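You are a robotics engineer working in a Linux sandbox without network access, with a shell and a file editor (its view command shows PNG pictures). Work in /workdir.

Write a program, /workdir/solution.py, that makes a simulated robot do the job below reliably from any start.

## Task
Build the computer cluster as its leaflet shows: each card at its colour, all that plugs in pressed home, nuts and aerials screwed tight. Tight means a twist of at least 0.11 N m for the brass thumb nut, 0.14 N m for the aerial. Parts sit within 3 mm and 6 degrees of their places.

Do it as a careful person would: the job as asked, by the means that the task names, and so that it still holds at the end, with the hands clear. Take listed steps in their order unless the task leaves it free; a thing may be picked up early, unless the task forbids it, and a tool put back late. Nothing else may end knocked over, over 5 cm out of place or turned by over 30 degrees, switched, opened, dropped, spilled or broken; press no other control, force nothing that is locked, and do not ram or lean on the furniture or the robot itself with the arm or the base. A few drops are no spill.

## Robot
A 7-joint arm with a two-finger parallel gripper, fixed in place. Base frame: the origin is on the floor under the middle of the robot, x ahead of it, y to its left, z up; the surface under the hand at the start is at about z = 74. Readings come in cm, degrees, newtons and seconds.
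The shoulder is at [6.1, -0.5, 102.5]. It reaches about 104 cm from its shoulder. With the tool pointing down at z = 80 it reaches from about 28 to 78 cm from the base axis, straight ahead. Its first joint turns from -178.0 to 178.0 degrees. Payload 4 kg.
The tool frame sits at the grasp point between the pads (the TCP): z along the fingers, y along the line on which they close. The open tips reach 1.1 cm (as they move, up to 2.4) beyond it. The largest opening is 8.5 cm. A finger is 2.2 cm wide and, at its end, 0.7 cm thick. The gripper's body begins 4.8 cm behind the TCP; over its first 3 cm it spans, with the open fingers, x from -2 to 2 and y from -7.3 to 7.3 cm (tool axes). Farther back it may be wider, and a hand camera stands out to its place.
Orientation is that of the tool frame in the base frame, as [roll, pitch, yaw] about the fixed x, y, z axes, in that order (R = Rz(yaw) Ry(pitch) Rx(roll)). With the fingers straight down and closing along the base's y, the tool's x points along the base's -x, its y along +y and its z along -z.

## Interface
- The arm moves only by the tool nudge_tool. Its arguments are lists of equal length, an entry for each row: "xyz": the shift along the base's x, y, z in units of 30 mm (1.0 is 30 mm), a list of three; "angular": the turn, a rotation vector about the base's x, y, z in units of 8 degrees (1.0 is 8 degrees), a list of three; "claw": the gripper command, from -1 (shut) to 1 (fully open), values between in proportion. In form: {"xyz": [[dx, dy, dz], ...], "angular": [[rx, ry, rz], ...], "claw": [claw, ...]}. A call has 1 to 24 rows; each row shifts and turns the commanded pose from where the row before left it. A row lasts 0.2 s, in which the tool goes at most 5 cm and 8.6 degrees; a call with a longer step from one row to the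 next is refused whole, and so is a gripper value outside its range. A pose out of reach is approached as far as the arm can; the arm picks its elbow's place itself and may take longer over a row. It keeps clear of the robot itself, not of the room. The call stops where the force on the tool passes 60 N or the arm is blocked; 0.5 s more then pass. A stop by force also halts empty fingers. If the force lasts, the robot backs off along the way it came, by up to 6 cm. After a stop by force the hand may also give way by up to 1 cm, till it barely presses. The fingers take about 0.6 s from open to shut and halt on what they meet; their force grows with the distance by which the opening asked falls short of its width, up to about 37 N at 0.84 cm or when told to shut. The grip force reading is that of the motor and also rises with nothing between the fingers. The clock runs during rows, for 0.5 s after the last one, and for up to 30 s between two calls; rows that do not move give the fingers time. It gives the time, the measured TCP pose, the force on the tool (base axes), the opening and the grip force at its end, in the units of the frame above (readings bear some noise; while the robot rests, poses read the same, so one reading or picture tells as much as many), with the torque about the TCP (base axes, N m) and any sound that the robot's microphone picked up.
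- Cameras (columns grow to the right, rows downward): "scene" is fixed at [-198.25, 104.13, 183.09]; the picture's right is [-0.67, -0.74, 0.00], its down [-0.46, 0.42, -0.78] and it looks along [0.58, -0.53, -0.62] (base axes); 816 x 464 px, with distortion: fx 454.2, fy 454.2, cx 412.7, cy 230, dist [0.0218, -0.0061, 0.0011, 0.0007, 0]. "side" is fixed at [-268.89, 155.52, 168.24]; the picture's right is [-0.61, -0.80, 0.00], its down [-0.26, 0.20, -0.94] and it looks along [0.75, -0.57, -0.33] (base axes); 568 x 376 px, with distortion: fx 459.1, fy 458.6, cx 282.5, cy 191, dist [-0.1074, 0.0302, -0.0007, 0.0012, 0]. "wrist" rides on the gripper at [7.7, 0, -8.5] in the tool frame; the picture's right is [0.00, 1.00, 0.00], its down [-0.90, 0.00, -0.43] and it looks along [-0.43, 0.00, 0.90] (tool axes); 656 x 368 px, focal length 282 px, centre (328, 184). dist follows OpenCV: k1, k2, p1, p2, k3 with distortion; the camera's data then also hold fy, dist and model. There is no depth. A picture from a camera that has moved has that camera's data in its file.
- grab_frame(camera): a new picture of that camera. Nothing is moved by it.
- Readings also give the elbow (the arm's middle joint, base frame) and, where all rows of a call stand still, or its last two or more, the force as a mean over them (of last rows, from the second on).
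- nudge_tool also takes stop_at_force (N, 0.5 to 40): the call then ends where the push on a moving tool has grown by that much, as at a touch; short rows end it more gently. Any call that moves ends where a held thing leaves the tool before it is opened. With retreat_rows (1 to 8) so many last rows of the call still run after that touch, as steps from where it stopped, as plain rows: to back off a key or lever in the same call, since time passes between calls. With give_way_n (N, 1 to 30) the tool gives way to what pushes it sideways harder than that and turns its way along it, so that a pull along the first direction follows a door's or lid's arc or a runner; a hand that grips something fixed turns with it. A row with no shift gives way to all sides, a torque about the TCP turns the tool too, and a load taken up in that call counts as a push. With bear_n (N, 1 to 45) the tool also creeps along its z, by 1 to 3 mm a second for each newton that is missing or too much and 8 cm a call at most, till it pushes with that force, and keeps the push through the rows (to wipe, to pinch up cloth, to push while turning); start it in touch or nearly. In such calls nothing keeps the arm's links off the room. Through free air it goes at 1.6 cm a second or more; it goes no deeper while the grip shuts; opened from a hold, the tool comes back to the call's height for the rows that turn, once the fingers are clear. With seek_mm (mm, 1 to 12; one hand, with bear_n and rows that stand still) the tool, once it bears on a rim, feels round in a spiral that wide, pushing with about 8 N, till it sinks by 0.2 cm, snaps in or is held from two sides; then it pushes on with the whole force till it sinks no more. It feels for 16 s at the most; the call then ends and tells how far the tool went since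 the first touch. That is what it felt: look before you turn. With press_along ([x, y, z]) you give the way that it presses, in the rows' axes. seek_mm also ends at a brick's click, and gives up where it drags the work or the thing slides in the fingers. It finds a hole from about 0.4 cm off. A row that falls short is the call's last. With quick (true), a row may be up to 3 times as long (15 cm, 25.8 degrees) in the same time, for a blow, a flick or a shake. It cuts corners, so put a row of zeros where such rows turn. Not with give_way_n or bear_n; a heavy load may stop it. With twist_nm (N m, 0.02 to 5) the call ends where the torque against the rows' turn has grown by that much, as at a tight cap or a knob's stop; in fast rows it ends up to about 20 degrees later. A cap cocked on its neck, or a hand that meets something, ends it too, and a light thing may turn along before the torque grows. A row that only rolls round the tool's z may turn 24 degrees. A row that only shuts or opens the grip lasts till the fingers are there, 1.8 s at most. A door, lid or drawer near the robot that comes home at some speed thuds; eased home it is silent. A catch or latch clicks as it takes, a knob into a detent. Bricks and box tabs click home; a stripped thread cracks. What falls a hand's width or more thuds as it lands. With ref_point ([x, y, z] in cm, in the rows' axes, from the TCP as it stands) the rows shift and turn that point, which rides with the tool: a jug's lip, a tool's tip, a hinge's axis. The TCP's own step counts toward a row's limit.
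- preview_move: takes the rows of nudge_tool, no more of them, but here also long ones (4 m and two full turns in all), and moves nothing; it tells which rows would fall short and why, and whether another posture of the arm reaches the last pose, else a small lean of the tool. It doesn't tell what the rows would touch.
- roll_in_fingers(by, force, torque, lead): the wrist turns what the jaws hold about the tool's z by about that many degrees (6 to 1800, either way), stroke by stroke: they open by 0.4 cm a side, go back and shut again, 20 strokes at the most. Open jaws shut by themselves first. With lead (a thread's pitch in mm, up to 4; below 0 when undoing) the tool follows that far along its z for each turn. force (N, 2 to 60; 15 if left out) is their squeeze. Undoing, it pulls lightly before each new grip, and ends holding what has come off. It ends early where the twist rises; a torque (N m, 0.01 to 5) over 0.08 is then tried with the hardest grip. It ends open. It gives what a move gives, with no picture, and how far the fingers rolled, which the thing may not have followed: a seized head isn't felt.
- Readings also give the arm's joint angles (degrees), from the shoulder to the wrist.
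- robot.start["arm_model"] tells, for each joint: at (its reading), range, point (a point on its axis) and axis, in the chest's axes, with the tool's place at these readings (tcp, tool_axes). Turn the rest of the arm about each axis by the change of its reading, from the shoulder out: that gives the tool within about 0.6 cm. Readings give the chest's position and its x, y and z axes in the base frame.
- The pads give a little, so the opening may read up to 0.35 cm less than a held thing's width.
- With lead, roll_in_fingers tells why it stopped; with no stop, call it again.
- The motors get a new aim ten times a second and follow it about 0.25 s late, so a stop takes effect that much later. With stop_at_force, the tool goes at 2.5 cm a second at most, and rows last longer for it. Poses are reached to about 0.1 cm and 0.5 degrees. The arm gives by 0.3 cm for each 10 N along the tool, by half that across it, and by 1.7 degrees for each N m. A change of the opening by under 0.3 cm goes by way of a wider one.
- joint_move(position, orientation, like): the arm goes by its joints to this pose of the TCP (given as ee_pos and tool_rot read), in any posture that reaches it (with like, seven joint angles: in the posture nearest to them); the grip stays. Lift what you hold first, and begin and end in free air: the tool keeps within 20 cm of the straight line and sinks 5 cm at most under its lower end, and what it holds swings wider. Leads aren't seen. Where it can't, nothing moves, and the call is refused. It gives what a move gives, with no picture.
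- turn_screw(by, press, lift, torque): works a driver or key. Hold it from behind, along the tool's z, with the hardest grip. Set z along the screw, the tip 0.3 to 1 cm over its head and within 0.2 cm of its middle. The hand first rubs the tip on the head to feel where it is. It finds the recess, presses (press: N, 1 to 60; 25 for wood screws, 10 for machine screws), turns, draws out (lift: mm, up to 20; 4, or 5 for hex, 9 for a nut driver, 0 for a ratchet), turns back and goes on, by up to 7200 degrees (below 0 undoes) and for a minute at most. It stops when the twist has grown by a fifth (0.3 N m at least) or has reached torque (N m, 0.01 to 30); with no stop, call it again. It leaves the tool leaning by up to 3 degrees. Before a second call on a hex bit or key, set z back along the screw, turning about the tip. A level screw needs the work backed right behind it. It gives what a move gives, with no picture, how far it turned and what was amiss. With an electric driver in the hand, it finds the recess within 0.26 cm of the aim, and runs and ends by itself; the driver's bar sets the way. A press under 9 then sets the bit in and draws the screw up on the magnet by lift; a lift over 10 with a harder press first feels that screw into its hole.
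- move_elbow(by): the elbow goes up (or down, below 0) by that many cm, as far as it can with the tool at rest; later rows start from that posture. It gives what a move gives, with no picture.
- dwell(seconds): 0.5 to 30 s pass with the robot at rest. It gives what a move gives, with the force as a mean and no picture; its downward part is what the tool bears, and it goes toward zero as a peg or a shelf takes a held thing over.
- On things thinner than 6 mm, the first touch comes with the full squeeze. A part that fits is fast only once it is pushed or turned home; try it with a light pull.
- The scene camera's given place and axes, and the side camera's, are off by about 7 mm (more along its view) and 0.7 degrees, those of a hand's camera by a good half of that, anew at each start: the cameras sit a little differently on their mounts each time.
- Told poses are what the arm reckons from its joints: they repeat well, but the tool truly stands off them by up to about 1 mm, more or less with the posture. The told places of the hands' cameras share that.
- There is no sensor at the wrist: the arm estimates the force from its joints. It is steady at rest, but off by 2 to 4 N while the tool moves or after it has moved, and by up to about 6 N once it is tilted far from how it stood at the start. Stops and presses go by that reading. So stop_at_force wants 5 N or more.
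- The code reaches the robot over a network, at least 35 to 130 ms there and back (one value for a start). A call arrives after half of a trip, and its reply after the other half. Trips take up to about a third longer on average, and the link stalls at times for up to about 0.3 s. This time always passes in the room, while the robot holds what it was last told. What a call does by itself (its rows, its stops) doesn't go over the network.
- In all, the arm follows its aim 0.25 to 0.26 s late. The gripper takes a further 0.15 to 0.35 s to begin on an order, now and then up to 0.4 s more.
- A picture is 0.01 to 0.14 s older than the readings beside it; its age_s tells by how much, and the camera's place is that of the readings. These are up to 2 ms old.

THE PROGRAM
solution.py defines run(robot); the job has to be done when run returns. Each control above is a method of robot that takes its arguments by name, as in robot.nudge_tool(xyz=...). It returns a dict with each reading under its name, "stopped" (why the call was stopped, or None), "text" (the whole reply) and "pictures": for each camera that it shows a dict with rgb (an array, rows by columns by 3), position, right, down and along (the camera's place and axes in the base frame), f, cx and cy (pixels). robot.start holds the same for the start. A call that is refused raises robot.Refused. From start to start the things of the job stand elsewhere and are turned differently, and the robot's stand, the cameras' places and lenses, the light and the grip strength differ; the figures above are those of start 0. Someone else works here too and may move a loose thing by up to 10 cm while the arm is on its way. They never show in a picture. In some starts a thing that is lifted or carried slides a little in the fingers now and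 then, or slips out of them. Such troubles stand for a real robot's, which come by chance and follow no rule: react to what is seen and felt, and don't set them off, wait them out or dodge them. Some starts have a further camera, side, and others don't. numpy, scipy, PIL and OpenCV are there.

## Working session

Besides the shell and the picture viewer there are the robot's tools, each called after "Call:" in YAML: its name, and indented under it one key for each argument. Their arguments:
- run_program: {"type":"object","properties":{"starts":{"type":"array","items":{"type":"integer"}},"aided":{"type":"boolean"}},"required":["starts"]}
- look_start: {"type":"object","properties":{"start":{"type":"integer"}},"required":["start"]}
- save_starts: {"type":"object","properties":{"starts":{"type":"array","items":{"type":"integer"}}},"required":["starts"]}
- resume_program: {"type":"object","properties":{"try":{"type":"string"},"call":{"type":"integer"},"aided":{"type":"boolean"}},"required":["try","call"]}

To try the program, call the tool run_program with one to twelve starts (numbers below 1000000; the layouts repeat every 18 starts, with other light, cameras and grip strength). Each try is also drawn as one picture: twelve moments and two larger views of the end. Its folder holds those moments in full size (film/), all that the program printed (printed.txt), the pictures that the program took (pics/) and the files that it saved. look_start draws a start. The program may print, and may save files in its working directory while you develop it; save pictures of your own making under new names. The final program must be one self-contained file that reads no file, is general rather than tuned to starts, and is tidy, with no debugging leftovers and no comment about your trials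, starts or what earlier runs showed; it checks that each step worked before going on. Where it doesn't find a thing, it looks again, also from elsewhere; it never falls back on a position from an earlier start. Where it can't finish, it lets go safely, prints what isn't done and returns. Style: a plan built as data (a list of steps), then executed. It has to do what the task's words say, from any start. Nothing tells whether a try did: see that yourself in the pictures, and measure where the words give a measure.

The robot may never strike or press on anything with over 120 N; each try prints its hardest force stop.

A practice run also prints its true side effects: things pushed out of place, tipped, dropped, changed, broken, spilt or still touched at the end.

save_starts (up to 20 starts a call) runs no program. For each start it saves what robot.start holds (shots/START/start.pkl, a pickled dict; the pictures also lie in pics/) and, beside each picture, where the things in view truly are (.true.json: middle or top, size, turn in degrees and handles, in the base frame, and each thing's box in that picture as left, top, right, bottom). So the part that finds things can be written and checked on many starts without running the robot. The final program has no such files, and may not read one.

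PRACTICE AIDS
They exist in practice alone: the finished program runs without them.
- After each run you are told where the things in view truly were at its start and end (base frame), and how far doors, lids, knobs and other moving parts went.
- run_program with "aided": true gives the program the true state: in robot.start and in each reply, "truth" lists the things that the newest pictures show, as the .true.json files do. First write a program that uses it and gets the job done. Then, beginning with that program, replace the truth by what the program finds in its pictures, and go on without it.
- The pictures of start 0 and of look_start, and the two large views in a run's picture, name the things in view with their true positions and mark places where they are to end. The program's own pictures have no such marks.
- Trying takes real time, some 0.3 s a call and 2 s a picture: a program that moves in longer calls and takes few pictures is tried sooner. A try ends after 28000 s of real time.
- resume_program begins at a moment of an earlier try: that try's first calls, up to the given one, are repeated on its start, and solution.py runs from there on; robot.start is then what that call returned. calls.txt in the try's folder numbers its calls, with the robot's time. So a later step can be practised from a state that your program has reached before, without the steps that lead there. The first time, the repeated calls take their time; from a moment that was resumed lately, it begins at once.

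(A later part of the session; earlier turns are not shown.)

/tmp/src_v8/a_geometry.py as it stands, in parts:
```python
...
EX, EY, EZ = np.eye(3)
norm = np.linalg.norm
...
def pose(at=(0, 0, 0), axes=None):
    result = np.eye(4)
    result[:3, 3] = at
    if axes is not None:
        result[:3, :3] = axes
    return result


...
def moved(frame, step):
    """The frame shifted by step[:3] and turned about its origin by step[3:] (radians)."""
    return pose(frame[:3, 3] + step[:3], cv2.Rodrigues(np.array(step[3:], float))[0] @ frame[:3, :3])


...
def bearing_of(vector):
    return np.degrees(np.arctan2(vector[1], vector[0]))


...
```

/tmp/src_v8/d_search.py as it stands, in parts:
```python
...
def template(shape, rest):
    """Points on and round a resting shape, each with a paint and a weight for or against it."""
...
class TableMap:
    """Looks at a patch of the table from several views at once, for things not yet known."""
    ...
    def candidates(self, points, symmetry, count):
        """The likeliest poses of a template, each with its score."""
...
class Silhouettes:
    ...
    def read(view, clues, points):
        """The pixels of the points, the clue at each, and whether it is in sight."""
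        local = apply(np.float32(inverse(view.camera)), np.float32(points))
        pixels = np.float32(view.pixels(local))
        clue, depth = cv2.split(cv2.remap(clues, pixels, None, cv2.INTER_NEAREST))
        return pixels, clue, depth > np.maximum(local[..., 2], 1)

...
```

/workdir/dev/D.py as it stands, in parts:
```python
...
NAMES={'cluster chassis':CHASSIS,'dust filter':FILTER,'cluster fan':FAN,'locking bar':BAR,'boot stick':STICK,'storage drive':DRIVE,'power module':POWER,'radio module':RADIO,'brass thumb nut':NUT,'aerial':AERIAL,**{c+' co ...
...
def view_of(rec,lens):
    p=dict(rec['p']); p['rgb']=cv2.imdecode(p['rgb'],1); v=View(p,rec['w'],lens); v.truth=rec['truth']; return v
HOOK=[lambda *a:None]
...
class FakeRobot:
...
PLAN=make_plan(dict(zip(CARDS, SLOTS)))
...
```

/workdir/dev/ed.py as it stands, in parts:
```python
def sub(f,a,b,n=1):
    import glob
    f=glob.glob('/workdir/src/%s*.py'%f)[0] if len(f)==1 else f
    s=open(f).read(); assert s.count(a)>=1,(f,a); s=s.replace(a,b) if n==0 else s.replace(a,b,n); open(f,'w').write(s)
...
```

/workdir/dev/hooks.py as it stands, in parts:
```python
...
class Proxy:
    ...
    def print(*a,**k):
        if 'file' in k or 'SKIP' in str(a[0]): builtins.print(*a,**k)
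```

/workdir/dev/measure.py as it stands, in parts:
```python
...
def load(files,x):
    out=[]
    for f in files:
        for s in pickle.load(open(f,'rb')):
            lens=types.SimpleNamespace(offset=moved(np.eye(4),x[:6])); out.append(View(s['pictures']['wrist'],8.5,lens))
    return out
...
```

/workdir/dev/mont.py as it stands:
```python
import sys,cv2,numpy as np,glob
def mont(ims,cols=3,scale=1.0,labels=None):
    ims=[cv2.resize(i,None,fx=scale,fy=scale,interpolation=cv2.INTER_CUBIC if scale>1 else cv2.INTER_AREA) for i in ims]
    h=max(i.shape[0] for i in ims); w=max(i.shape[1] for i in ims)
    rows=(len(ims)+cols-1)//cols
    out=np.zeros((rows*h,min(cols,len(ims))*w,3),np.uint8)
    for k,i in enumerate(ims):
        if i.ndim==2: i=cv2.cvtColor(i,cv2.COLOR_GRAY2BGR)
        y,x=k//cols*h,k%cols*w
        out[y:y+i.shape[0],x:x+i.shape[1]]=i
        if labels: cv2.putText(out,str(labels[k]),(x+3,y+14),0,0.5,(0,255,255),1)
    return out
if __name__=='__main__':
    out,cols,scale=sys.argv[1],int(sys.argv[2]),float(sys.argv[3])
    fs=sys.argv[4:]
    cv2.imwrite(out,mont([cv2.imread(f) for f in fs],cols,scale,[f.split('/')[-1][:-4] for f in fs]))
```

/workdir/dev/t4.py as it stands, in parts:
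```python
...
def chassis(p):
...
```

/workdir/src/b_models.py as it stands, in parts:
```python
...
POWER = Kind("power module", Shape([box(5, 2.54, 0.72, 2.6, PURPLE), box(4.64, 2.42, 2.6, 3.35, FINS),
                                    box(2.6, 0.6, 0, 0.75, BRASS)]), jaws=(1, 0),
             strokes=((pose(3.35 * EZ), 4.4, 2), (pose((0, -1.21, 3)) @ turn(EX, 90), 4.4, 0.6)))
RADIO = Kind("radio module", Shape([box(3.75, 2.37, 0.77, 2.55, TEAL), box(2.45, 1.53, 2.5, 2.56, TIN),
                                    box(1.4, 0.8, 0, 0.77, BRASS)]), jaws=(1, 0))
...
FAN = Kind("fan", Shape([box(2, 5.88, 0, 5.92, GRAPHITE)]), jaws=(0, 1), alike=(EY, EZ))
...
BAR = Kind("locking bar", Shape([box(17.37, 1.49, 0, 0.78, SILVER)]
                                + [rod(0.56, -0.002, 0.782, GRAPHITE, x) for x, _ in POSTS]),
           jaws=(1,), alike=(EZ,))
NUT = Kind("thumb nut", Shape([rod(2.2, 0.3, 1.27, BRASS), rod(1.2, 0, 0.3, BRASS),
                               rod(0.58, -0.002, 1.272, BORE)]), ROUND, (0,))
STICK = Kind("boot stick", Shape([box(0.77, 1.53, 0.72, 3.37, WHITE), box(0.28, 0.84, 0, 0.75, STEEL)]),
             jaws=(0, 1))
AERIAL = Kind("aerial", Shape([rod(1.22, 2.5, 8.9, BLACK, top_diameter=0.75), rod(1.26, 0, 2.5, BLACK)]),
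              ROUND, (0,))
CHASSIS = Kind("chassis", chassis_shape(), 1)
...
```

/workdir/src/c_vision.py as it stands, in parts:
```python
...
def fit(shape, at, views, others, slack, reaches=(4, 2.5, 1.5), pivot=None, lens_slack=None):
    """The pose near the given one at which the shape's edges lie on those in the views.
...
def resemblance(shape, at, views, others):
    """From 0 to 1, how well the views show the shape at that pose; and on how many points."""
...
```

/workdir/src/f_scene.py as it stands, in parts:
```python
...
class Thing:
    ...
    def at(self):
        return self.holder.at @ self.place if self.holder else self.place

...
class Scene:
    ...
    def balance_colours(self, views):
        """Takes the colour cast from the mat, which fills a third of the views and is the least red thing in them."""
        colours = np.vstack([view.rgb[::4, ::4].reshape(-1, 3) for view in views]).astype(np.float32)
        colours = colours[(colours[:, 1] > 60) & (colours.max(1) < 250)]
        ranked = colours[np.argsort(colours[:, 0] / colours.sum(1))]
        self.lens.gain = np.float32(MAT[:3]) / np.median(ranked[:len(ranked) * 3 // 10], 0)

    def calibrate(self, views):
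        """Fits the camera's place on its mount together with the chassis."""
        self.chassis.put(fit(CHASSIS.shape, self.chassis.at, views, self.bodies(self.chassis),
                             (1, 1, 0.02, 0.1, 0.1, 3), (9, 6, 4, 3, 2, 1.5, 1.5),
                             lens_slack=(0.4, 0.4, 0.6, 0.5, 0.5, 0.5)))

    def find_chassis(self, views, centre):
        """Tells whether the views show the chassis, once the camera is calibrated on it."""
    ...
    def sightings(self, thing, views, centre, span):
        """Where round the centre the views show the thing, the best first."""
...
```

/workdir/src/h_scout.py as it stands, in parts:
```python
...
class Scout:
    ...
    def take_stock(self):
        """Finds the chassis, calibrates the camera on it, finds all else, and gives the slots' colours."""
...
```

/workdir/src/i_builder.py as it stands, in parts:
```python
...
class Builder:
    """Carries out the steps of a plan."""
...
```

View /workdir/v/a.png

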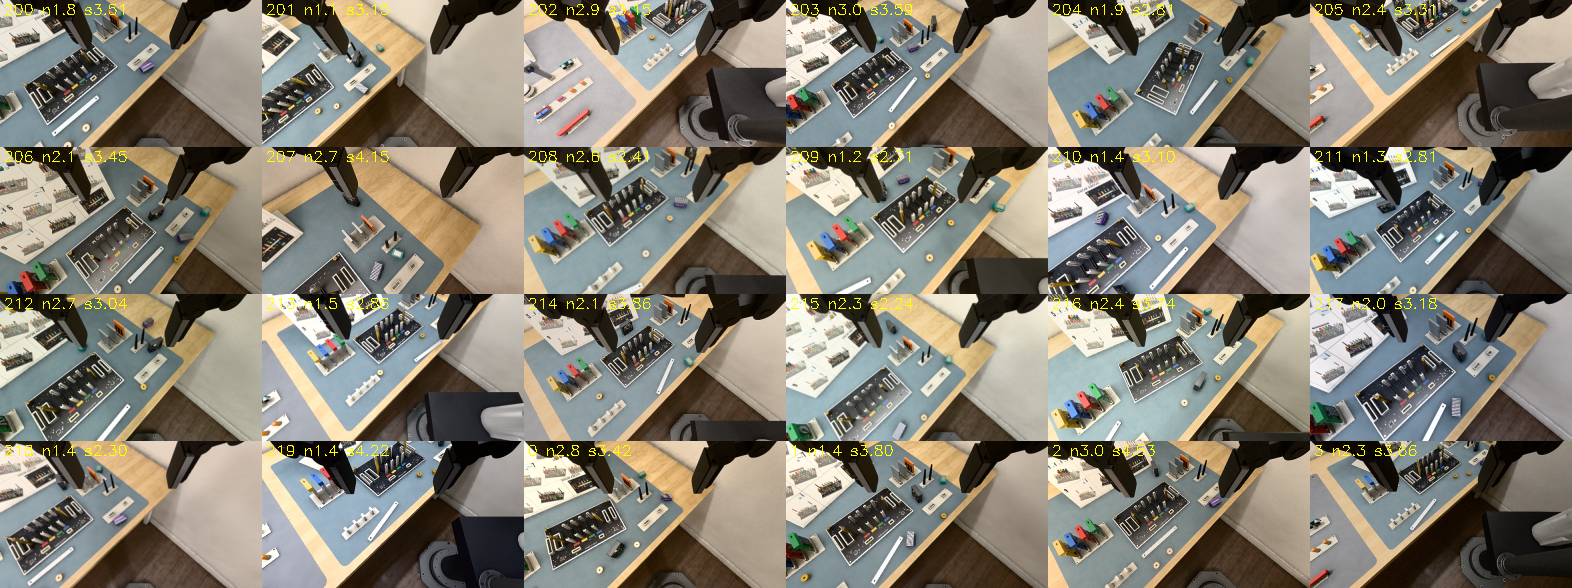

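```bash
cd /workdir/dev; cat > mksurv.py <<'E'
from D import *
os.makedirs('../data/surv',exist_ok=True)
for d in sorted(glob.glob('/workdir/runs/0*_*')):
    r=os.path.basename(d)
    if r<'016' or not os.path.exists(d+'/views.pkl') or not os.path.exists(d+'/state0.pkl') or os.path.exists('../data/surv/%s.pkl'%r): continue
    f=open(d+'/views.pkl','rb'); pickle.dump([pickle.load(f) for i in range(14)],open('../data/surv/%s.pkl'%r,'wb'))
E
python mksurv.py; cat > w9.py <<'E'
from D import *
mode=int(sys.argv[1]); rng=np.random.default_rng(mode)
for f in sys.argv[2:]:
    L=pickle.load(open(f,'rb')); n=int(f.split('start')[1][:-4]); b=Builder(FakeRobot(n),PLAN); s=b.scene; V=[view_of(x,s.lens) for x in L]; tag=''
    if mode:
        g=np.exp(rng.uniform(-.15,.15)+rng.uniform(-.06,.06,3)); bl=rng.uniform(.3,.8); tag='g%s b%.1f'%(g.round(2),bl)
        for v in V: v.rgb=np.uint8(np.clip(cv2.GaussianBlur(v.rgb*g,(0,0),bl)+rng.normal(0,1.5,v.rgb.shape),0,255))
    it=itertools.cycle(V); N=[0]
    def la(*a): N[0]+=1; return next(it)
    b.scout.look_at=la; R={}
    def hook(tag,*a):
        if tag in('spot','pocket'): R[a[0]]=max(R.get(a[0],0),a[1])
    HOOK[0]=hook; slots=b.scout.take_stock(); T=[t for v in V for t in v.truth or [] if t['name'] in NAMES]; bad=[]
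    for p in s.parts:
        E=[norm(p.middle-t['centre']) for t in T if NAMES[t['name']] is p.kind] if not p.missing else [99]
        if p.missing or E and min(E)>1 and p.kind not in(NUT,AERIAL,STICK) or p.kind not in(POWER,RADIO,FAN,BAR,NUT) and not p.holder: bad.append(p.kind.name+'?'*p.missing)
    print(n,tag,N[0],''.join(c[0] for c in slots),'fix',[round(100*R.get(t,0)) for t in [s.leaflet]+s.racks],'low',[(p.kind.name[:6],round(100*R.get(p,0))) for p in s.parts if R.get(p,0)<.3],'BAD %s'%bad if bad else '',flush=True)
E
(timeout 570 python w9.py 0 ../data/surv/019* ../data/surv/018* > /tmp/a.txt 2>&1 &  timeout 570 python w9.py 1 ../data/surv/019* ../data/surv/018* > /tmp/b.txt 2>&1; wait); cat /tmp/a.txt /tmp/b.txt | tr -d "',"
```

```text
118  14 rygb fix [71 68 71 70 76 77] low [] BAD [locking bar]
119  14 rygb fix [75 68 69 62 76 77] low [] 
120  14 rygb fix [58 62 65 65 73 73] low [] 
121  14 rygb fix [71 52 62 58 69 71] low [] 
122  14 rygb fix [64 53 56 59 68 68] low [(red ca 30)] 
123  32 rygb fix [67 51 60 64 69 71] low [] 
124  14 rygb fix [62 50 56 60 65 71] low [] 
125  14 rygb fix [76 67 67 70 78 78] low [] 
126  14 rygb fix [66 62 66 60 72 72] low [(red ca 27)] 
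127  14 rygb fix [72 64 65 69 69 76] low [] 
109  14 rygb fix [50 53 56 57 56 66] low [] 
110  14 rygb fix [63 60 68 65 75 75] low [] 
111  14 rygb fix [79 67 71 72 72 79] low [] 
112  14 rygb fix [78 60 65 70 74 71] low [] 
113  14 rygb fix [74 65 66 70 70 74] low [] 
114  14 rygb fix [66 62 69 66 76 75] low [] 
115  14 rygb fix [67 62 67 67 76 76] low [] 
116  14 rygb fix [64 51 61 59 59 65] low [(red ca 29)] 
117  14 rygb fix [67 65 62 59 71 70] low [] 
118 g[1.06 0.96 1.06] b0.5 14 rygb fix [69 66 69 69 74 76] low [] BAD [locking bar]
119 g[1.   1.07 1.08] b0.8 14 rygb fix [71 59 61 55 71 70] low [] 
120 g[1.06 0.97 1.02] b0.5 14 rygb fix [56 59 62 62 70 70] low [] 
121 g[0.89 0.84 0.84] b0.8 14 rygb fix [67 46 56 53 64 65] low [] 
122 g[1.1  1.09 1.13] b0.4 14 rygb fix [63 52 55 58 68 68] low [(red ca 29)] 
123 g[1.05 1.01 0.97] b0.6 14 rygb fix [67 49 56 55 63 68] low [(fan 25)] 
124 g[1.01 0.97 0.98] b0.3 14 rygb fix [53 50 56 59 65 71] low [] 
125 g[1.03 1.01 0.99] b0.3 14 rygb fix [75 66 66 70 78 77] low [] 
126 g[0.91 0.96 0.98] b0.5 14 rygb fix [65 59 63 58 71 70] low [(red ca 26)] 
127 g[1.11 1.03 1.02] b0.4 14 rygb fix [70 61 63 67 68 75] low [] 
109 g[0.91 0.99 0.99] b0.6 14 rygb fix [49 50 54 55 55 64] low [(dust f 29)] 
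110 g[1.1  1.11 1.07] b0.5 14 rygb fix [61 57 65 62 73 73] low [] 
111 g[1.09 1.   1.04] b0.7 14 rygb fix [74 62 64 68 67 75] low [] 
112 g[0.89 0.9  0.94] b0.6 14 rygb fix [75 56 60 65 71 68] low [] 
113 g[0.91 0.87 0.95] b0.7 14 rygb fix [68 59 59 65 64 69] low [] 
114 g[1.15 1.13 1.06] b0.4 14 rygb fix [64 61 68 65 75 74] low [] 
115 g[0.89 0.88 0.87] b0.6 14 rygb fix [64 58 63 64 73 73] low [] 
116 g[1.15 1.17 1.08] b0.6 14 rygb fix [61 48 58 55 58 62] low [(red ca 28)] 
117 g[0.97 0.92 0.9 ] b0.6 14 rygb fix [65 59 57 55 68 65] low [] 
```

```bash
cd /workdir/dev; sed -i "s/        if tag in('spot','pocket'): R/        if os.environ.get('V') and tag=='spot': print(a[0].kind.name,round(a[1],2),a[2][:2,3])\n        if tag in('spot','pocket'): R/" w9.py; (V=1 python w9.py 0 ../data/surv/019_start118.pkl | grep bar &  V=1 python w9.py 0 ../data/surv/019_start123.pkl; wait); grep "locking bar" ../runs/019_start118/log.txt | head -5 | tr -s ' ' | cut -c1-150
```

```text
locking bar 0.69 [ 9.488 52.852]
118  14 rygb fix [71, 68, 71, 70, 76, 77] low [] BAD ['locking bar']
leaflet 0.67 [51.264 54.672]
card rack 0.51 [31.178 60.214]
drive rack 0.6 [70.07  24.168]
stick rack 0.64 [17.35  46.395]
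aerial rack 0.69 [65.83  13.507]
module rack 0.71 [54.885  8.922]
power module 0.41 [62.438 -3.099]
radio module 0.48 [47.485  4.907]
fan 0.37 [77.985  6.093]
locking bar 0.65 [35.043 18.964]
thumb nut 0.54 [43.099 21.12 ]
thumb nut 0.37 [24.169 40.262]
123  32 rygb fix [67, 51, 60, 64, 69, 71] low [] 
 49 p13 c31 spot locking bar 0.69 at [ 9.49 52.85 74.39] [-0. 0. 1.] d [0. 0. 0.] [0. 0. 0.] ERR [-0.51 0.95 -0.01] yaw-0 tilt0/0
 464 p71 c265 === STEP 10 locking bar real 720 cpu 49 mem 266
 470 p73 c269 inspect locking bar 0.74 at [ 9.94 51.86 74.39] [-0. -0. 1.] d [-0. 0. -0.] [-0. -0. 0.] ERR [-0.06 -0.04 -0.01] yaw-0 tilt0/0 [0.63 0.5
 470 p73 c269 plan locking bar cost 2.46 w1.5 grip [ 0. -0. 0.14] lean0 roll27 open3.3 c0.06 | lean0 roll83 open3.3 c0.67 goal [40.18 48.18]
 473 p74 c271 follow locking bar 0.77 d [-0.02 -0.01 -0. ] [-0. -0. 0.] ERR [-0.08 -0.05 -0.01] yaw-0 tilt0/0
```

```bash
cd /workdir/dev; cat > w10.py <<'E'
from D import *
import D
for f in sys.argv[1:]:
    L=pickle.load(open(f,'rb')); n=int(f.split('start')[1][:-4]); b=Builder(FakeRobot(n),PLAN); s=b.scene; V=[view_of(x,s.lens) for x in L[:9]]; s.balance_colours(V)
    T=[t for x in L for t in x['truth'] or [] if 'chassis' in t['name']]; c=b.arm.shoulder
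    tr=np.array(T[0]['centre'][:2]) if T else np.zeros(2)
    tm=TableMap(V,[],c[:2]-90,c[:2]+90); C=tm.candidates(template(CHASSIS.shape,pose(74*EZ)),1,5)
    S=s.sightings(s.chassis,V,c,90)[:3]; ok=s.find_chassis(V,c)
    print(n,['%.2f@%.0f'%(sc,norm(at[:2,3]-tr)) for sc,at in C],['%.2f@%.0f/%.0f'%(sc,norm(at[:2,3]-tr),bearing_of(at[:3,0])) for sc,at in S],ok and '%.2f'%resemblance(CHASSIS.shape,s.chassis.at,V,[])[0],flush=True)
E
(timeout 570 python w10.py ../data/surv/019* ../data/surv/016* > /tmp/a.txt 2>&1 &  timeout 570 python w10.py ../data/surv/01[78]* > /tmp/b.txt 2>&1; wait); cat /tmp/a.txt /tmp/b.txt | tr -d "',"
```

```text
118 [1.17@0 0.87@11 0.87@11 0.79@50 0.78@59] [0.50@0/-46 0.37@0/135 0.17@11/-41] 0.79
119 [1.14@0 0.82@11 0.80@11 0.71@43 0.70@31] [0.39@1/-45 0.25@0/135 0.11@11/-49] 0.79
120 [1.18@1 0.86@10 0.80@46 0.78@12 0.75@46] [0.42@1/-45 0.25@1/135 0.11@12/-40] 0.74
121 [1.18@1 0.85@10 0.82@57 0.79@16 0.79@47] [0.32@1/-45 0.30@1/135 0.10@9/-131] 0.70
122 [1.14@1 0.79@10 0.76@13 0.72@31 0.70@16] [0.29@1/-45 0.25@1/135 0.08@10/-45] 0.68
123 [1.06@1 0.77@11 0.73@14 0.71@31 0.70@45] [0.19@1/135 0.16@1/-45 0.13@10/-45] False
124 [0.98@1 0.74@11 0.73@30 0.70@11 0.68@26] [0.38@1/-45 0.22@0/135 0.08@11/-36] 0.59
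125 [1.24@0 0.85@11 0.80@14 0.74@40 0.72@37] [0.41@0/-45 0.29@0/135 0.12@14/-31] 0.80
126 [1.24@0 0.87@11 0.86@11 0.83@51 0.81@16] [0.63@0/-58 0.41@0/122 0.11@11/-50] 0.73
127 [1.05@1 0.82@12 0.77@11 0.74@30 0.73@52] [0.52@0/-45 0.34@1/134 0.17@11/-45] 0.76
24 [1.03@1 0.87@37 0.81@50 0.76@11 0.74@42] [0.26@0/-25 0.23@1/154 0.12@11/155] 0.71
29 [1.19@0 0.85@40 0.81@11 0.80@11 0.78@45] [0.41@0/-45 0.28@0/136 0.09@11/-48] 0.72
100 [1.20@0 0.88@11 0.88@11 0.80@55 0.74@11] [0.42@0/-46 0.35@0/134 0.12@11/-42] 0.74
101 [1.23@1 0.85@44 0.83@10 0.78@12 0.76@48] [0.45@0/-45 0.29@1/135 0.13@44/180] 0.82
102 [1.16@0 0.85@40 0.80@11 0.76@11 0.76@50] [0.45@0/-45 0.29@0/135 0.11@11/-41] 0.79
103 [1.19@0 0.84@53 0.81@11 0.80@17 0.79@11] [0.50@0/-45 0.39@0/135 0.13@11/-40] 0.80
104 [1.21@1 0.84@11 0.81@40 0.78@12 0.74@46] [0.47@0/-44 0.29@0/135 0.10@11/-40] 0.73
105 [1.28@0 0.85@11 0.84@11 0.80@17 0.76@44] [0.44@0/-45 0.32@0/135 0.10@11/-39] 0.70
106 [1.19@0 0.82@11 0.79@14 0.71@30 0.71@12] [0.38@0/-45 0.29@0/135 0.11@12/-145] 0.73
107 [1.30@0 0.88@11 0.83@12 0.77@40 0.75@11] [0.67@0/-45 0.42@0/135 0.13@11/132] 0.73
108 [1.24@0 0.92@51 0.87@11 0.84@11 0.81@55] [0.56@0/-57 0.37@0/123 0.11@51/-180] 0.77
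109 [1.19@1 0.87@14 0.86@55 0.85@11 0.80@55] [0.41@0/-45 0.27@0/135 0.13@11/-45] 0.64
110 [1.18@0 0.83@16 0.80@11 0.80@54 0.79@31] [0.51@0/-45 0.39@0/135 0.13@11/-41] 0.77
111 [1.04@0 0.76@11 0.72@30 0.71@11 0.70@27] [0.55@0/-45 0.41@0/135 0.13@11/-41] 0.81
112 [1.12@1 0.79@11 0.76@11 0.70@18 0.68@27] [0.46@0/-45 0.34@0/135 0.11@11/-40] 0.76
113 [1.00@1 0.73@12 0.73@11 0.68@30 0.65@25] [0.39@0/-45 0.31@0/135 0.12@11/132] 0.77
114 [1.16@1 0.87@45 0.83@14 0.80@12 0.79@45] [0.37@1/-26 0.30@1/155 0.11@14/-21] 0.46
115 [1.17@1 0.83@54 0.81@11 0.80@17 0.78@56] [0.52@0/-45 0.39@0/135 0.13@11/-45] 0.77
116 [1.15@0 0.88@41 0.82@13 0.80@43 0.79@11] [0.22@0/-45 0.22@0/135 0.08@13/-40] 0.64
117 [1.14@1 0.80@11 0.78@34 0.76@12 0.75@46] [0.26@1/-45 0.22@1/135 0.13@11/135] 0.48
```

```bash
cd /workdir/dev; grep -h " lens " ../runs/01[6-9]*/log.txt | sed 's/.*lens//' | tr -d '[]' | python -c "
import numpy as np,sys; a=np.loadtxt(sys.stdin); print(a.std(0).round(3),abs(a).max(0))"; cat > w11.py <<'E'
from D import *
rng=np.random.default_rng(0)
VAR=[[(9,6,4,3,2,1.5,1.5)],[(9,6,4,3,2,1.5,1.5)]*2,[(16,13,11,9,7,6,5,4,3,2,1.5,1.5)],[(12,9,9,6,6,6,4,4,4,3,3,2,1.5,1.5)]]
for f in sys.argv[1:]:
    L=pickle.load(open(f,'rb')); n=int(f.split('start')[1][:-4]); b=Builder(FakeRobot(n),PLAN); s=b.scene; V=[view_of(x,s.lens) for x in L[:9]]; s.balance_colours(V); c=b.arm.shoulder
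    for k in range(2):
        o=s.lens.offset=moved(pose(),k*rng.normal(size=6)*[.25,.25,.3,.007,.007,.007])
        at=[a for sc,a in s.sightings(s.chassis,V,c,90)[:2] if abs(bearing_of(a[:3,0]))<90][0]; out=[]
        for var in VAR:
            s.lens.offset=o; a=at
            for R in var: a=fit(CHASSIS.shape,a,V,[],(1,1,.02,.1,.1,3),R,lens_slack=(.4,.4,.6,.5,.5,.5))
            out.append(round(100*resemblance(CHASSIS.shape,a,V,[])[0]))
        if np.ptp(out)>3 or max(out)<55: print(n,k,out,flush=True)
E
(timeout 570 python w11.py ../data/surv/019* ../data/surv/016* > /tmp/a.txt 2>&1 &  timeout 570 python w11.py ../data/surv/01[87]* > /tmp/b.txt 2>&1; wait); cat /tmp/a.txt /tmp/b.txt | tr -d "',"
```

```text
[0.235 0.232 0.337 0.004 0.006 0.004] [0.58 0.53 0.72 0.01 0.01 0.01]
118 1 [64 79 79 79]
120 1 [38 74 74 74]
121 1 [33 37 70 41]
123 0 [37 67 67 67]
24 1 [22 53 71 71]
105 1 [38 70 70 70]
109 1 [33 64 64 64]
110 1 [29 32 76 34]
114 0 [46 78 78 78]
114 1 [37 70 78 78]
115 1 [53 77 77 77]
116 1 [38 64 64 64]
117 0 [48 74 73 73]
```

```bash
cd /workdir/dev; python - <<'E'
from ed import *
if '(16, 13, 11' not in open('../src/f_scene.py').read(): sub('f',"(9, 6, 4, 3, 2, 1.5, 1.5)","(16, 13, 11, 9, 7, 6, 5, 4, 3, 2, 1.5, 1.5)")
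E
cd ..; rm -rf runs/*/pics; python build.py
```

```text
2339 lines
```

Call:
run_program:
  starts: [202,204,205,207,208,213,215,217,218,219]
  aided: true

```text
start 202: the program ran to its end; ended at 1323 s after 508 calls; force stops 0; side effects: none; picture: runs/021_start202/film.png
truly, at the start (base frame, cm): cluster chassis middle [48.8, 33.2, 79.6], turned -45.0 degrees; dust filter middle [75.5, 18.5, 77.9], turned -45.0 degrees; cluster fan middle [57.3, -2.7, 77.0], turned -171.0 degrees; locking bar middle [27.6, 27.9, 74.4], turned 135.0 degrees; red computer card middle [36.1, 55.1, 78.6], turned -45.0 degrees; boot stick middle [17.3, 46.4, 76.2], turned -45.0 degrees; yellow computer card middle [31.0, 60.2, 78.6], turned -45.0 degrees; boot stick middle [19.7, 44.0, 76.2], turned -45.0 degrees; green computer card middle [38.6, 52.6, 78.6], turned -45.0 degrees; boot stick middle [22.1, 41.6, 76.2], turned -45.0 degrees; blue computer card middle [33.5, 57.7, 78.6], turned -45.0 degrees; boot stick middle [24.5, 39.2, 76.2], turned -45.0 degrees; storage drive middle [69.9, 24.2, 78.3], turned -45.0 degrees; storage drive middle [72.7, 21.4, 78.3], turned -45.0 degrees; power module middle [74.2, -0.4, 75.7], turned -100.0 degrees; radio module middle [50.3, 8.2, 75.3], turned -101.0 degrees
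truly, at the end (base frame, cm): cluster chassis middle [48.8, 33.2, 79.6], turned -45.0 degrees; dust filter middle [39.4, 42.7, 78.6], turned -45.0 degrees; cluster fan middle [41.7, 40.5, 78.1], turned -45.0 degrees; locking bar middle [47.9, 32.3, 84.0], turned -45.0 degrees; red computer card middle [45.5, 36.6, 79.4], turned -45.0 degrees; boot stick middle [48.8, 35.4, 84.6], turned -45.0 degrees; yellow computer card middle [47.8, 34.3, 79.4], turned -45.0 degrees; boot stick middle [51.0, 33.1, 84.6], turned -45.0 degrees; green computer card middle [50.0, 32.1, 79.4], turned -45.0 degrees; boot stick middle [53.3, 30.8, 84.6], turned -45.0 degrees; blue computer card middle [52.3, 29.8, 79.4], turned -45.0 degrees; boot stick middle [46.5, 37.6, 84.7], turned -45.0 degrees; storage drive middle [58.3, 23.7, 79.0], turned -45.0 degrees; storage drive middle [56.2, 25.8, 79.0], turned -45.0 degrees; power module middle [40.2, 32.0, 76.9], turned 134.0 degrees; radio module middle [47.6, 24.7, 76.5], turned 135.0 degrees
The cluster is built.

start 204: the program ran to its end; ended at 1415 s after 542 calls; force stops 0; side effects: none; picture: runs/021_start204/film.png
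truly, at the start (base frame, cm): cluster chassis middle [43.4, 33.7, 79.6], turned -25.0 degrees; dust filter middle [68.4, 18.5, 77.9], turned -45.0 degrees; cluster fan middle [60.5, -7.1, 77.0], turned 45.0 degrees; locking bar middle [32.9, 20.5, 74.4], turned -41.0 degrees; red computer card middle [29.0, 55.1, 78.6], turned -45.0 degrees; yellow computer card middle [23.9, 60.2, 78.6], turned -45.0 degrees; green computer card middle [31.6, 52.6, 78.6], turned -45.0 degrees; blue computer card middle [26.5, 57.7, 78.6], turned -45.0 degrees; boot stick middle [17.4, 39.2, 76.2], turned -45.0 degrees; storage drive middle [62.8, 24.2, 78.3], turned -45.0 degrees; storage drive middle [65.6, 21.4, 78.3], turned -45.0 degrees; power module middle [64.4, -1.1, 75.7], turned -94.0 degrees; radio module middle [48.4, -1.2, 75.3], turned 154.0 degrees; brass thumb nut middle [15.6, 34.5, 74.6], turned 41.0 degrees; aerial middle [60.8, 11.3, 78.9], turned -45.0 degrees; brass thumb nut middle [39.6, 9.6, 74.6], turned -37.0 degrees
truly, at the end (base frame, cm): cluster chassis middle [43.4, 33.7, 79.6], turned -25.0 degrees; dust filter middle [31.3, 39.3, 78.6], turned -25.0 degrees; cluster fan middle [34.2, 38.0, 78.1], turned -25.0 degrees; locking bar middle [42.8, 32.4, 84.0], turned -25.0 degrees; red computer card middle [39.2, 35.7, 79.4], turned -25.0 degrees; boot stick middle [39.8, 37.0, 84.6], turned -25.0 degrees; yellow computer card middle [42.1, 34.3, 79.4], turned -25.0 degrees; boot stick middle [48.4, 32.9, 84.6], turned -25.0 degrees; green computer card middle [45.0, 33.0, 79.4], turned -25.0 degrees; boot stick middle [42.6, 35.6, 84.6], turned -26.0 degrees; blue computer card middle [47.9, 31.6, 79.4], turned -25.0 degrees; boot stick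 middle [45.5, 34.3, 84.6], turned -25.0 degrees; storage drive middle [55.5, 28.0, 79.0], turned -25.0 degrees; storage drive middle [52.8, 29.2, 79.0], turned -25.0 degrees; power module middle [35.8, 29.7, 76.9], turned 155.0 degrees; radio module middle [45.2, 25.2, 76.5], turned 155.0 degrees
boot stick: it has slipped out
The cluster is built.

start 205: the program ran to its end; ended at 1310 s after 519 calls; force stops 0; side effects: none; picture: runs/021_start205/film.png
truly, at the start (base frame, cm): cluster chassis middle [45.3, 43.8, 79.6], turned -45.0 degrees; dust filter middle [72.0, 29.1, 77.9], turned -45.0 degrees; cluster fan middle [51.9, 59.3, 77.0], turned 37.0 degrees; locking bar middle [25.4, 35.3, 74.4], turned 132.0 degrees; red computer card middle [32.5, 65.7, 78.6], turned -45.0 degrees; boot stick middle [13.7, 57.0, 76.2], turned -45.0 degrees; yellow computer card middle [27.5, 70.8, 78.6], turned -45.0 degrees; boot stick middle [16.1, 54.6, 76.2], turned -45.0 degrees; green computer card middle [35.1, 63.2, 78.6], turned -45.0 degrees; boot stick middle [18.5, 52.2, 76.2], turned -45.0 degrees; blue computer card middle [30.0, 68.3, 78.6], turned -45.0 degrees; boot stick middle [20.9, 49.8, 76.2], turned -45.0 degrees; storage drive middle [66.3, 34.8, 78.3], turned -45.0 degrees; storage drive middle [69.2, 32.0, 78.3], turned -45.0 degrees; power module middle [58.0, 25.4, 75.7], turned 84.0 degrees; radio module middle [47.0, 24.2, 75.3], turned 135.0 degrees
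truly, at the end (base frame, cm): cluster chassis middle [45.3, 43.8, 79.6], turned -45.0 degrees; dust filter middle [35.9, 53.3, 78.6], turned -45.0 degrees; cluster fan middle [38.2, 51.1, 78.1], turned -45.0 degrees; locking bar middle [44.4, 42.9, 84.0], turned 135.0 degrees; red computer card middle [42.0, 47.2, 79.4], turned -45.0 degrees; boot stick middle [43.0, 48.2, 84.6], turned -45.0 degrees; yellow computer card middle [44.3, 44.9, 79.4], turned -45.0 degrees; boot stick middle [45.2, 45.9, 84.6], turned -45.0 degrees; green computer card middle [46.6, 42.7, 79.4], turned -45.0 degrees; boot stick middle [49.8, 41.4, 84.6], turned -45.0 degrees; blue computer card middle [48.8, 40.4, 79.4], turned -45.0 degrees; boot stick middle [47.5, 43.7, 84.6], turned -45.0 degrees; storage drive middle [54.8, 34.3, 79.0], turned -45.0 degrees; storage drive middle [52.7, 36.5, 79.0], turned -45.0 degrees; power module middle [36.8, 42.6, 76.9], turned 135.0 degrees; radio module middle [44.1, 35.3, 76.5], turned 135.0 degrees
The cluster is built.

start 207: the program ran to its end; ended at 1286 s after 513 calls; force stops 0; side effects: none; picture: runs/021_start207/film.png
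truly, at the start (base frame, cm): cluster chassis middle [34.6, 40.3, 79.6], turned -45.0 degrees; dust filter middle [61.4, 25.6, 77.9], turned -45.0 degrees; cluster fan middle [73.5, 34.3, 77.0], turned -22.0 degrees; locking bar middle [25.0, 25.7, 74.4], turned 133.0 degrees; red computer card middle [21.9, 62.2, 78.6], turned -45.0 degrees; yellow computer card middle [16.8, 67.3, 78.6], turned -45.0 degrees; green computer card middle [24.5, 59.7, 78.6], turned -45.0 degrees; blue computer card middle [19.4, 64.8, 78.6], turned -45.0 degrees; storage drive middle [55.7, 31.3, 78.3], turned -45.0 degrees; storage drive middle [58.5, 28.4, 78.3], turned -45.0 degrees; power module middle [45.3, 21.9, 75.7], turned 161.0 degrees; radio module middle [51.0, 14.8, 75.3], turned 69.0 degrees; aerial middle [53.7, 18.4, 78.9], turned -45.0 degrees; aerial middle [56.6, 15.6, 78.9], turned -45.0 degrees
truly, at the end (base frame, cm): cluster chassis middle [34.7, 40.3, 79.6], turned -45.0 degrees; dust filter middle [25.3, 49.8, 78.6], turned -45.0 degrees; cluster fan middle [27.5, 47.5, 78.1], turned 135.0 degrees; locking bar middle [33.8, 39.4, 84.0], turned 135.0 degrees; red computer card middle [31.4, 43.7, 79.4], turned -45.0 degrees; boot stick middle [32.4, 44.7, 84.6], turned -45.0 degrees; yellow computer card middle [33.7, 41.4, 79.4], turned -45.0 degrees; boot stick middle [39.2, 37.9, 84.6], turned -45.0 degrees; green computer card middle [35.9, 39.1, 79.4], turned -45.0 degrees; boot stick middle [34.7, 42.4, 84.7], turned -45.0 degrees; blue computer card middle [38.2, 36.8, 79.4], turned -45.0 degrees; boot stick middle [36.9, 40.2, 84.7], turned -45.0 degrees; storage drive middle [44.2, 30.8, 79.0], turned -45.0 degrees; storage drive middle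 [42.1, 32.9, 79.0], turned -45.0 degrees; power module middle [26.2, 39.1, 76.9], turned -45.0 degrees; radio module middle [33.5, 31.7, 76.5], turned 135.0 degrees
The cluster is built.

start 208: the program ran to its end; ended at 1343 s after 523 calls; force stops 0; side effects: none; picture: runs/021_start208/film.png
truly, at the start (base frame, cm): cluster chassis middle [42.0, 51.5, 79.6], turned -46.0 degrees; dust filter middle [68.4, 32.7, 77.9], turned -45.0 degrees; cluster fan middle [74.3, 21.8, 77.0], turned 125.0 degrees; locking bar middle [10.0, 51.9, 74.4], turned 113.0 degrees; red computer card middle [29.0, 69.3, 78.6], turned -45.0 degrees; boot stick middle [10.2, 60.5, 76.2], turned -45.0 degrees; yellow computer card middle [23.9, 74.4, 78.6], turned -45.0 degrees; boot stick middle [12.6, 58.1, 76.2], turned -45.0 degrees; green computer card middle [31.6, 66.7, 78.6], turned -45.0 degrees; boot stick middle [15.0, 55.7, 76.2], turned -45.0 degrees; blue computer card middle [26.5, 71.8, 78.6], turned -45.0 degrees; boot stick middle [17.4, 53.3, 76.2], turned -45.0 degrees; storage drive middle [62.8, 38.3, 78.3], turned -45.0 degrees; storage drive middle [65.6, 35.5, 78.3], turned -45.0 degrees; power module middle [43.1, 29.7, 75.7], turned -100.0 degrees; radio module middle [60.8, 8.7, 75.3], turned 81.0 degrees
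truly, at the end (base frame, cm): cluster chassis middle [41.3, 49.3, 79.6], turned -43.0 degrees; dust filter middle [31.5, 58.4, 78.6], turned -43.0 degrees; cluster fan middle [33.8, 56.3, 78.1], turned 137.0 degrees; locking bar middle [40.3, 48.3, 84.0], turned 137.0 degrees; red computer card middle [37.8, 52.5, 79.4], turned -43.0 degrees; boot stick middle [41.1, 51.4, 84.6], turned -43.0 degrees; yellow computer card middle [40.2, 50.4, 79.4], turned -43.0 degrees; boot stick middle [38.8, 53.6, 84.6], turned -43.0 degrees; green computer card middle [42.5, 48.2, 79.4], turned -43.0 degrees; boot stick middle [43.4, 49.2, 84.7], turned -43.0 degrees; blue computer card middle [44.9, 46.0, 79.4], turned -43.0 degrees; boot stick middle [45.8, 47.1, 84.6], turned -43.0 degrees; storage drive middle [48.9, 42.2, 79.0], turned -43.0 degrees; storage drive middle [51.1, 40.2, 79.0], turned -43.0 degrees; power module middle [32.8, 47.8, 76.9], turned -43.0 degrees; radio module middle [40.4, 40.7, 76.5], turned 137.0 degrees
The cluster is built.

start 213: the program ran to its end; ended at 1304 s after 510 calls; force stops 0; side effects: none; picture: runs/021_start213/film.png
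truly, at the start (base frame, cm): cluster chassis middle [45.3, 36.8, 79.6], turned -45.0 degrees; dust filter middle [72.0, 22.1, 77.9], turned -45.0 degrees; cluster fan middle [77.9, 6.0, 77.0], turned -47.0 degrees; locking bar middle [34.9, 18.8, 74.4], turned -52.0 degrees; red computer card middle [32.5, 58.7, 78.6], turned -45.0 degrees; boot stick middle [13.7, 49.9, 76.2], turned -45.0 degrees; yellow computer card middle [27.5, 63.8, 78.6], turned -45.0 degrees; boot stick middle [16.1, 47.5, 76.2], turned -45.0 degrees; green computer card middle [35.1, 56.1, 78.6], turned -45.0 degrees; boot stick middle [18.5, 45.1, 76.2], turned -45.0 degrees; blue computer card middle [30.0, 61.2, 78.6], turned -45.0 degrees; boot stick middle [20.9, 42.7, 76.2], turned -45.0 degrees; storage drive middle [66.3, 27.7, 78.3], turned -45.0 degrees; storage drive middle [69.2, 24.9, 78.3], turned -45.0 degrees; power module middle [62.4, -3.2, 75.7], turned -142.0 degrees; radio module middle [47.4, 4.8, 75.3], turned 11.0 degrees
truly, at the end (base frame, cm): cluster chassis middle [45.3, 36.7, 79.6], turned -45.0 degrees; dust filter middle [35.8, 46.2, 78.6], turned -45.0 degrees; cluster fan middle [38.1, 43.9, 78.1], turned 135.0 degrees; locking bar middle [44.2, 35.8, 84.0], turned -45.0 degrees; red computer card middle [42.0, 40.1, 79.4], turned -45.0 degrees; boot stick middle [43.0, 41.1, 84.6], turned -45.0 degrees; yellow computer card middle [44.2, 37.8, 79.4], turned -45.0 degrees; boot stick middle [49.7, 34.3, 84.6], turned -45.0 degrees; green computer card middle [46.5, 35.5, 79.4], turned -45.0 degrees; boot stick middle [47.5, 36.6, 84.6], turned -45.0 degrees; blue computer card middle [48.7, 33.3, 79.4], turned -45.0 degrees; boot stick middle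 [45.2, 38.8, 84.6], turned -45.0 degrees; storage drive middle [54.7, 27.2, 79.0], turned -45.0 degrees; storage drive middle [52.6, 29.3, 79.0], turned -45.0 degrees; power module middle [36.7, 35.5, 76.9], turned -46.0 degrees; radio module middle [44.1, 28.1, 76.5], turned -46.0 degrees
The cluster is built.

start 215: the program ran to its end; ended at 1203 s after 625 calls; force stops 0; side effects: cl yellow on the floor; picture: runs/021_start215/film.png
truly, at the start (base frame, cm): cluster chassis middle [38.2, 43.8, 79.6], turned -45.0 degrees; dust filter middle [64.9, 29.1, 77.9], turned -45.0 degrees; cluster fan middle [77.1, 38.6, 77.0], turned -47.0 degrees; locking bar middle [9.9, 45.4, 74.4], turned -36.0 degrees; red computer card middle [25.5, 65.7, 78.6], turned -45.0 degrees; boot stick middle [6.6, 57.0, 76.2], turned -45.0 degrees; yellow computer card middle [20.4, 70.8, 78.6], turned -45.0 degrees; green computer card middle [28.0, 63.2, 78.6], turned -45.0 degrees; boot stick middle [11.5, 52.2, 76.2], turned -45.0 degrees; blue computer card middle [22.9, 68.3, 78.6], turned -45.0 degrees; boot stick middle [13.9, 49.8, 76.2], turned -45.0 degrees; storage drive middle [59.3, 34.8, 78.3], turned -45.0 degrees; storage drive middle [62.1, 32.0, 78.3], turned -45.0 degrees; power module middle [28.3, 30.7, 75.7], turned -28.0 degrees; radio module middle [58.0, 9.5, 75.3], turned -14.0 degrees; aerial middle [57.3, 21.9, 78.9], turned -45.0 degrees
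truly, at the end (base frame, cm): cluster chassis middle [38.2, 43.8, 79.6], turned -45.0 degrees; dust filter middle [28.7, 53.3, 78.6], turned -45.0 degrees; cluster fan middle [31.0, 51.1, 78.1], turned -45.0 degrees; locking bar middle [9.9, 45.4, 74.4], turned -36.0 degrees; red computer card middle [34.9, 47.2, 79.4], turned -45.0 degrees; boot stick middle [6.6, 57.0, 76.2], turned -45.0 degrees; yellow computer card middle [45.3, -23.6, 0.6], turned -84.0 degrees; boot stick middle [9.1, 54.6, 76.2], turned -45.0 degrees; green computer card middle [28.0, 63.2, 78.6], turned -45.0 degrees; boot stick middle [11.5, 52.2, 76.2], turned -45.0 degrees; blue computer card middle [22.9, 68.3, 78.6], turned -45.0 degrees; boot stick middle [13.9, 49.8, 76.2], turned -45.0 degrees; storage drive middle [45.5, 36.5, 79.0], turned -45.0 degrees; storage drive middle [47.7, 34.4, 79.0], turned -45.0 degrees; power module middle [29.6, 42.6, 76.9], turned 135.0 degrees; radio module middle [37.0, 35.3, 76.5], turned -44.0 degrees
yellow card: it did not go in
yellow card: it did not go in
yellow card: it did not go in
yellow card: it did not go in
yellow card: it did not go in
yellow card: it did not settle upright
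yellow card: the yellow card was not found
yellow card: the yellow card was not found
yellow card: the yellow card was not found
yellow card: the yellow card was not found
Stopped, as the yellow card could not be put in. Not done: yellow card, green card, blue card, locking bar, thumb nut, thumb nut, boot stick, boot stick, boot stick, boot stick, aerial, aerial

start 217: the program ran to its end; ended at 1323 s after 515 calls; force stops 0; side effects: none; picture: runs/021_start217/film.png
truly, at the start (base frame, cm): cluster chassis middle [52.3, 36.8, 79.6], turned -45.0 degrees; dust filter middle [79.1, 22.1, 77.9], turned -45.0 degrees; cluster fan middle [63.6, 18.3, 77.0], turned -59.0 degrees; locking bar middle [37.7, 28.1, 74.4], turned -29.0 degrees; red computer card middle [39.6, 58.7, 78.6], turned -45.0 degrees; yellow computer card middle [34.5, 63.8, 78.6], turned -45.0 degrees; green computer card middle [42.2, 56.1, 78.6], turned -45.0 degrees; blue computer card middle [37.1, 61.2, 78.6], turned -45.0 degrees; storage drive middle [73.4, 27.7, 78.3], turned -45.0 degrees; storage drive middle [76.2, 24.9, 78.3], turned -45.0 degrees; power module middle [44.2, 20.5, 75.7], turned 176.0 degrees; radio module middle [73.1, 5.7, 75.3], turned -7.0 degrees; aerial middle [71.4, 14.8, 78.9], turned -45.0 degrees; brass thumb nut middle [54.3, 7.1, 74.6], turned 16.0 degrees; aerial middle [74.2, 12.0, 78.9], turned -45.0 degrees
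truly, at the end (base frame, cm): cluster chassis middle [52.4, 36.8, 79.6], turned -45.0 degrees; dust filter middle [42.9, 46.2, 78.6], turned 135.0 degrees; cluster fan middle [45.2, 44.0, 78.1], turned -45.0 degrees; locking bar middle [51.4, 35.7, 84.0], turned -45.0 degrees; red computer card middle [49.1, 40.1, 79.4], turned -45.0 degrees; yellow computer card middle [51.3, 37.9, 79.4], turned -45.0 degrees; boot stick middle [54.6, 36.6, 84.6], turned -45.0 degrees; green computer card middle [53.6, 35.6, 79.4], turned -45.0 degrees; blue computer card middle [55.8, 33.3, 79.4], turned -45.0 degrees; boot stick middle [56.8, 34.4, 84.6], turned -45.0 degrees; storage drive middle [61.8, 27.3, 79.0], turned -45.0 degrees; storage drive middle [59.7, 29.4, 79.0], turned 135.0 degrees; power module middle [43.8, 35.6, 76.9], turned -45.0 degrees; radio module middle [51.1, 28.2, 76.5], turned -45.0 degrees; aerial middle [67.0, 32.6, 81.5], turned 46.0 degrees; brass thumb nut middle [56.9, 30.2, 85.1], turned 91.0 degrees
The cluster is built.

start 218: the program ran to its end; ended at 1459 s after 587 calls; force stops 0; side effects: none; picture: runs/021_start218/film.png
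truly, at the start (base frame, cm): cluster chassis middle [48.8, 40.3, 79.6], turned -45.0 degrees; dust filter middle [75.5, 25.6, 77.9], turned -45.0 degrees; cluster fan middle [72.1, 41.0, 77.0], turned -68.0 degrees; locking bar middle [34.9, 35.8, 74.4], turned 134.0 degrees; red computer card middle [36.1, 62.2, 78.6], turned -45.0 degrees; boot stick middle [17.3, 53.5, 76.2], turned -45.0 degrees; yellow computer card middle [31.0, 67.3, 78.6], turned -45.0 degrees; boot stick middle [19.7, 51.1, 76.2], turned -45.0 degrees; green computer card middle [38.6, 59.7, 78.6], turned -45.0 degrees; boot stick middle [22.1, 48.6, 76.2], turned -45.0 degrees; blue computer card middle [33.5, 64.8, 78.6], turned -45.0 degrees; boot stick middle [24.5, 46.2, 76.2], turned -45.0 degrees; storage drive middle [69.9, 31.3, 78.3], turned -45.0 degrees; storage drive middle [72.7, 28.4, 78.3], turned -45.0 degrees; power module middle [52.7, 11.8, 75.3], turned -58.0 degrees; radio module middle [82.4, 24.0, 75.3], turned -177.0 degrees
truly, at the end (base frame, cm): cluster chassis middle [48.8, 40.3, 79.6], turned -45.0 degrees; dust filter middle [39.3, 49.7, 78.6], turned -45.0 degrees; cluster fan middle [41.6, 47.5, 78.1], turned -45.0 degrees; locking bar middle [47.7, 39.4, 84.0], turned -45.0 degrees; red computer card middle [45.5, 43.7, 79.4], turned -45.0 degrees; boot stick middle [46.4, 44.7, 84.6], turned -45.0 degrees; yellow computer card middle [47.7, 41.4, 79.4], turned -45.0 degrees; boot stick middle [51.0, 40.2, 84.6], turned -45.0 degrees; green computer card middle [50.0, 39.1, 79.4], turned -45.0 degrees; boot stick middle [53.3, 37.9, 84.6], turned -45.0 degrees; blue computer card middle [52.3, 36.9, 79.4], turned -45.0 degrees; boot stick middle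 [48.7, 42.4, 84.6], turned -45.0 degrees; storage drive middle [58.3, 30.8, 79.0], turned -45.0 degrees; storage drive middle [56.1, 32.9, 79.0], turned 135.0 degrees; power module middle [40.2, 39.1, 76.9], turned -45.0 degrees; radio module middle [47.6, 31.8, 76.5], turned 134.0 degrees
power module: stopped in row 6: the force on the tool changed by as much as was asked; the commanded pose now lies on the row's line, as far along as the tool got
power module: it was not where it had been seen
The cluster is built.

start 219: the program ran to its end; ended at 1298 s after 508 calls; force stops 0; side effects: none; picture: runs/021_start219/film.png
truly, at the start (base frame, cm): cluster chassis middle [41.7, 47.4, 79.6], turned -45.0 degrees; dust filter middle [68.4, 32.7, 77.9], turned -45.0 degrees; cluster fan middle [59.0, 21.1, 77.0], turned 81.0 degrees; locking bar middle [14.7, 48.8, 74.4], turned -33.0 degrees; red computer card middle [29.0, 69.3, 78.6], turned -45.0 degrees; boot stick middle [10.2, 60.5, 76.2], turned -45.0 degrees; yellow computer card middle [23.9, 74.4, 78.6], turned -45.0 degrees; boot stick middle [12.6, 58.1, 76.2], turned -45.0 degrees; green computer card middle [31.6, 66.7, 78.6], turned -45.0 degrees; boot stick middle [15.0, 55.7, 76.2], turned -45.0 degrees; blue computer card middle [26.5, 71.8, 78.6], turned -45.0 degrees; boot stick middle [17.4, 53.3, 76.2], turned -45.0 degrees; storage drive middle [62.8, 38.3, 78.3], turned -45.0 degrees; storage drive middle [65.6, 35.5, 78.3], turned -45.0 degrees; power module middle [44.9, 17.6, 75.7], turned -125.0 degrees; radio module middle [66.4, 11.2, 75.3], turned -141.0 degrees
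truly, at the end (base frame, cm): cluster chassis middle [41.7, 47.2, 79.6], turned -45.0 degrees; dust filter middle [32.3, 56.7, 78.6], turned -45.0 degrees; cluster fan middle [34.5, 54.5, 78.1], turned -45.0 degrees; locking bar middle [40.7, 46.3, 84.0], turned -45.0 degrees; red computer card middle [38.4, 50.6, 79.4], turned -45.0 degrees; boot stick middle [41.7, 49.4, 84.6], turned -45.0 degrees; yellow computer card middle [40.7, 48.3, 79.4], turned -45.0 degrees; boot stick middle [39.4, 51.6, 84.6], turned -45.0 degrees; green computer card middle [42.9, 46.0, 79.4], turned -45.0 degrees; boot stick middle [43.9, 47.1, 84.7], turned -45.0 degrees; blue computer card middle [45.2, 43.8, 79.4], turned -45.0 degrees; boot stick middle [46.2, 44.8, 84.6], turned -45.0 degrees; storage drive middle [51.1, 37.7, 79.0], turned -45.0 degrees; storage drive middle [49.0, 39.8, 79.0], turned -45.0 degrees; power module middle [33.1, 46.1, 76.9], turned -45.0 degrees; radio module middle [40.5, 38.6, 76.5], turned -45.0 degrees
The cluster is built.
```

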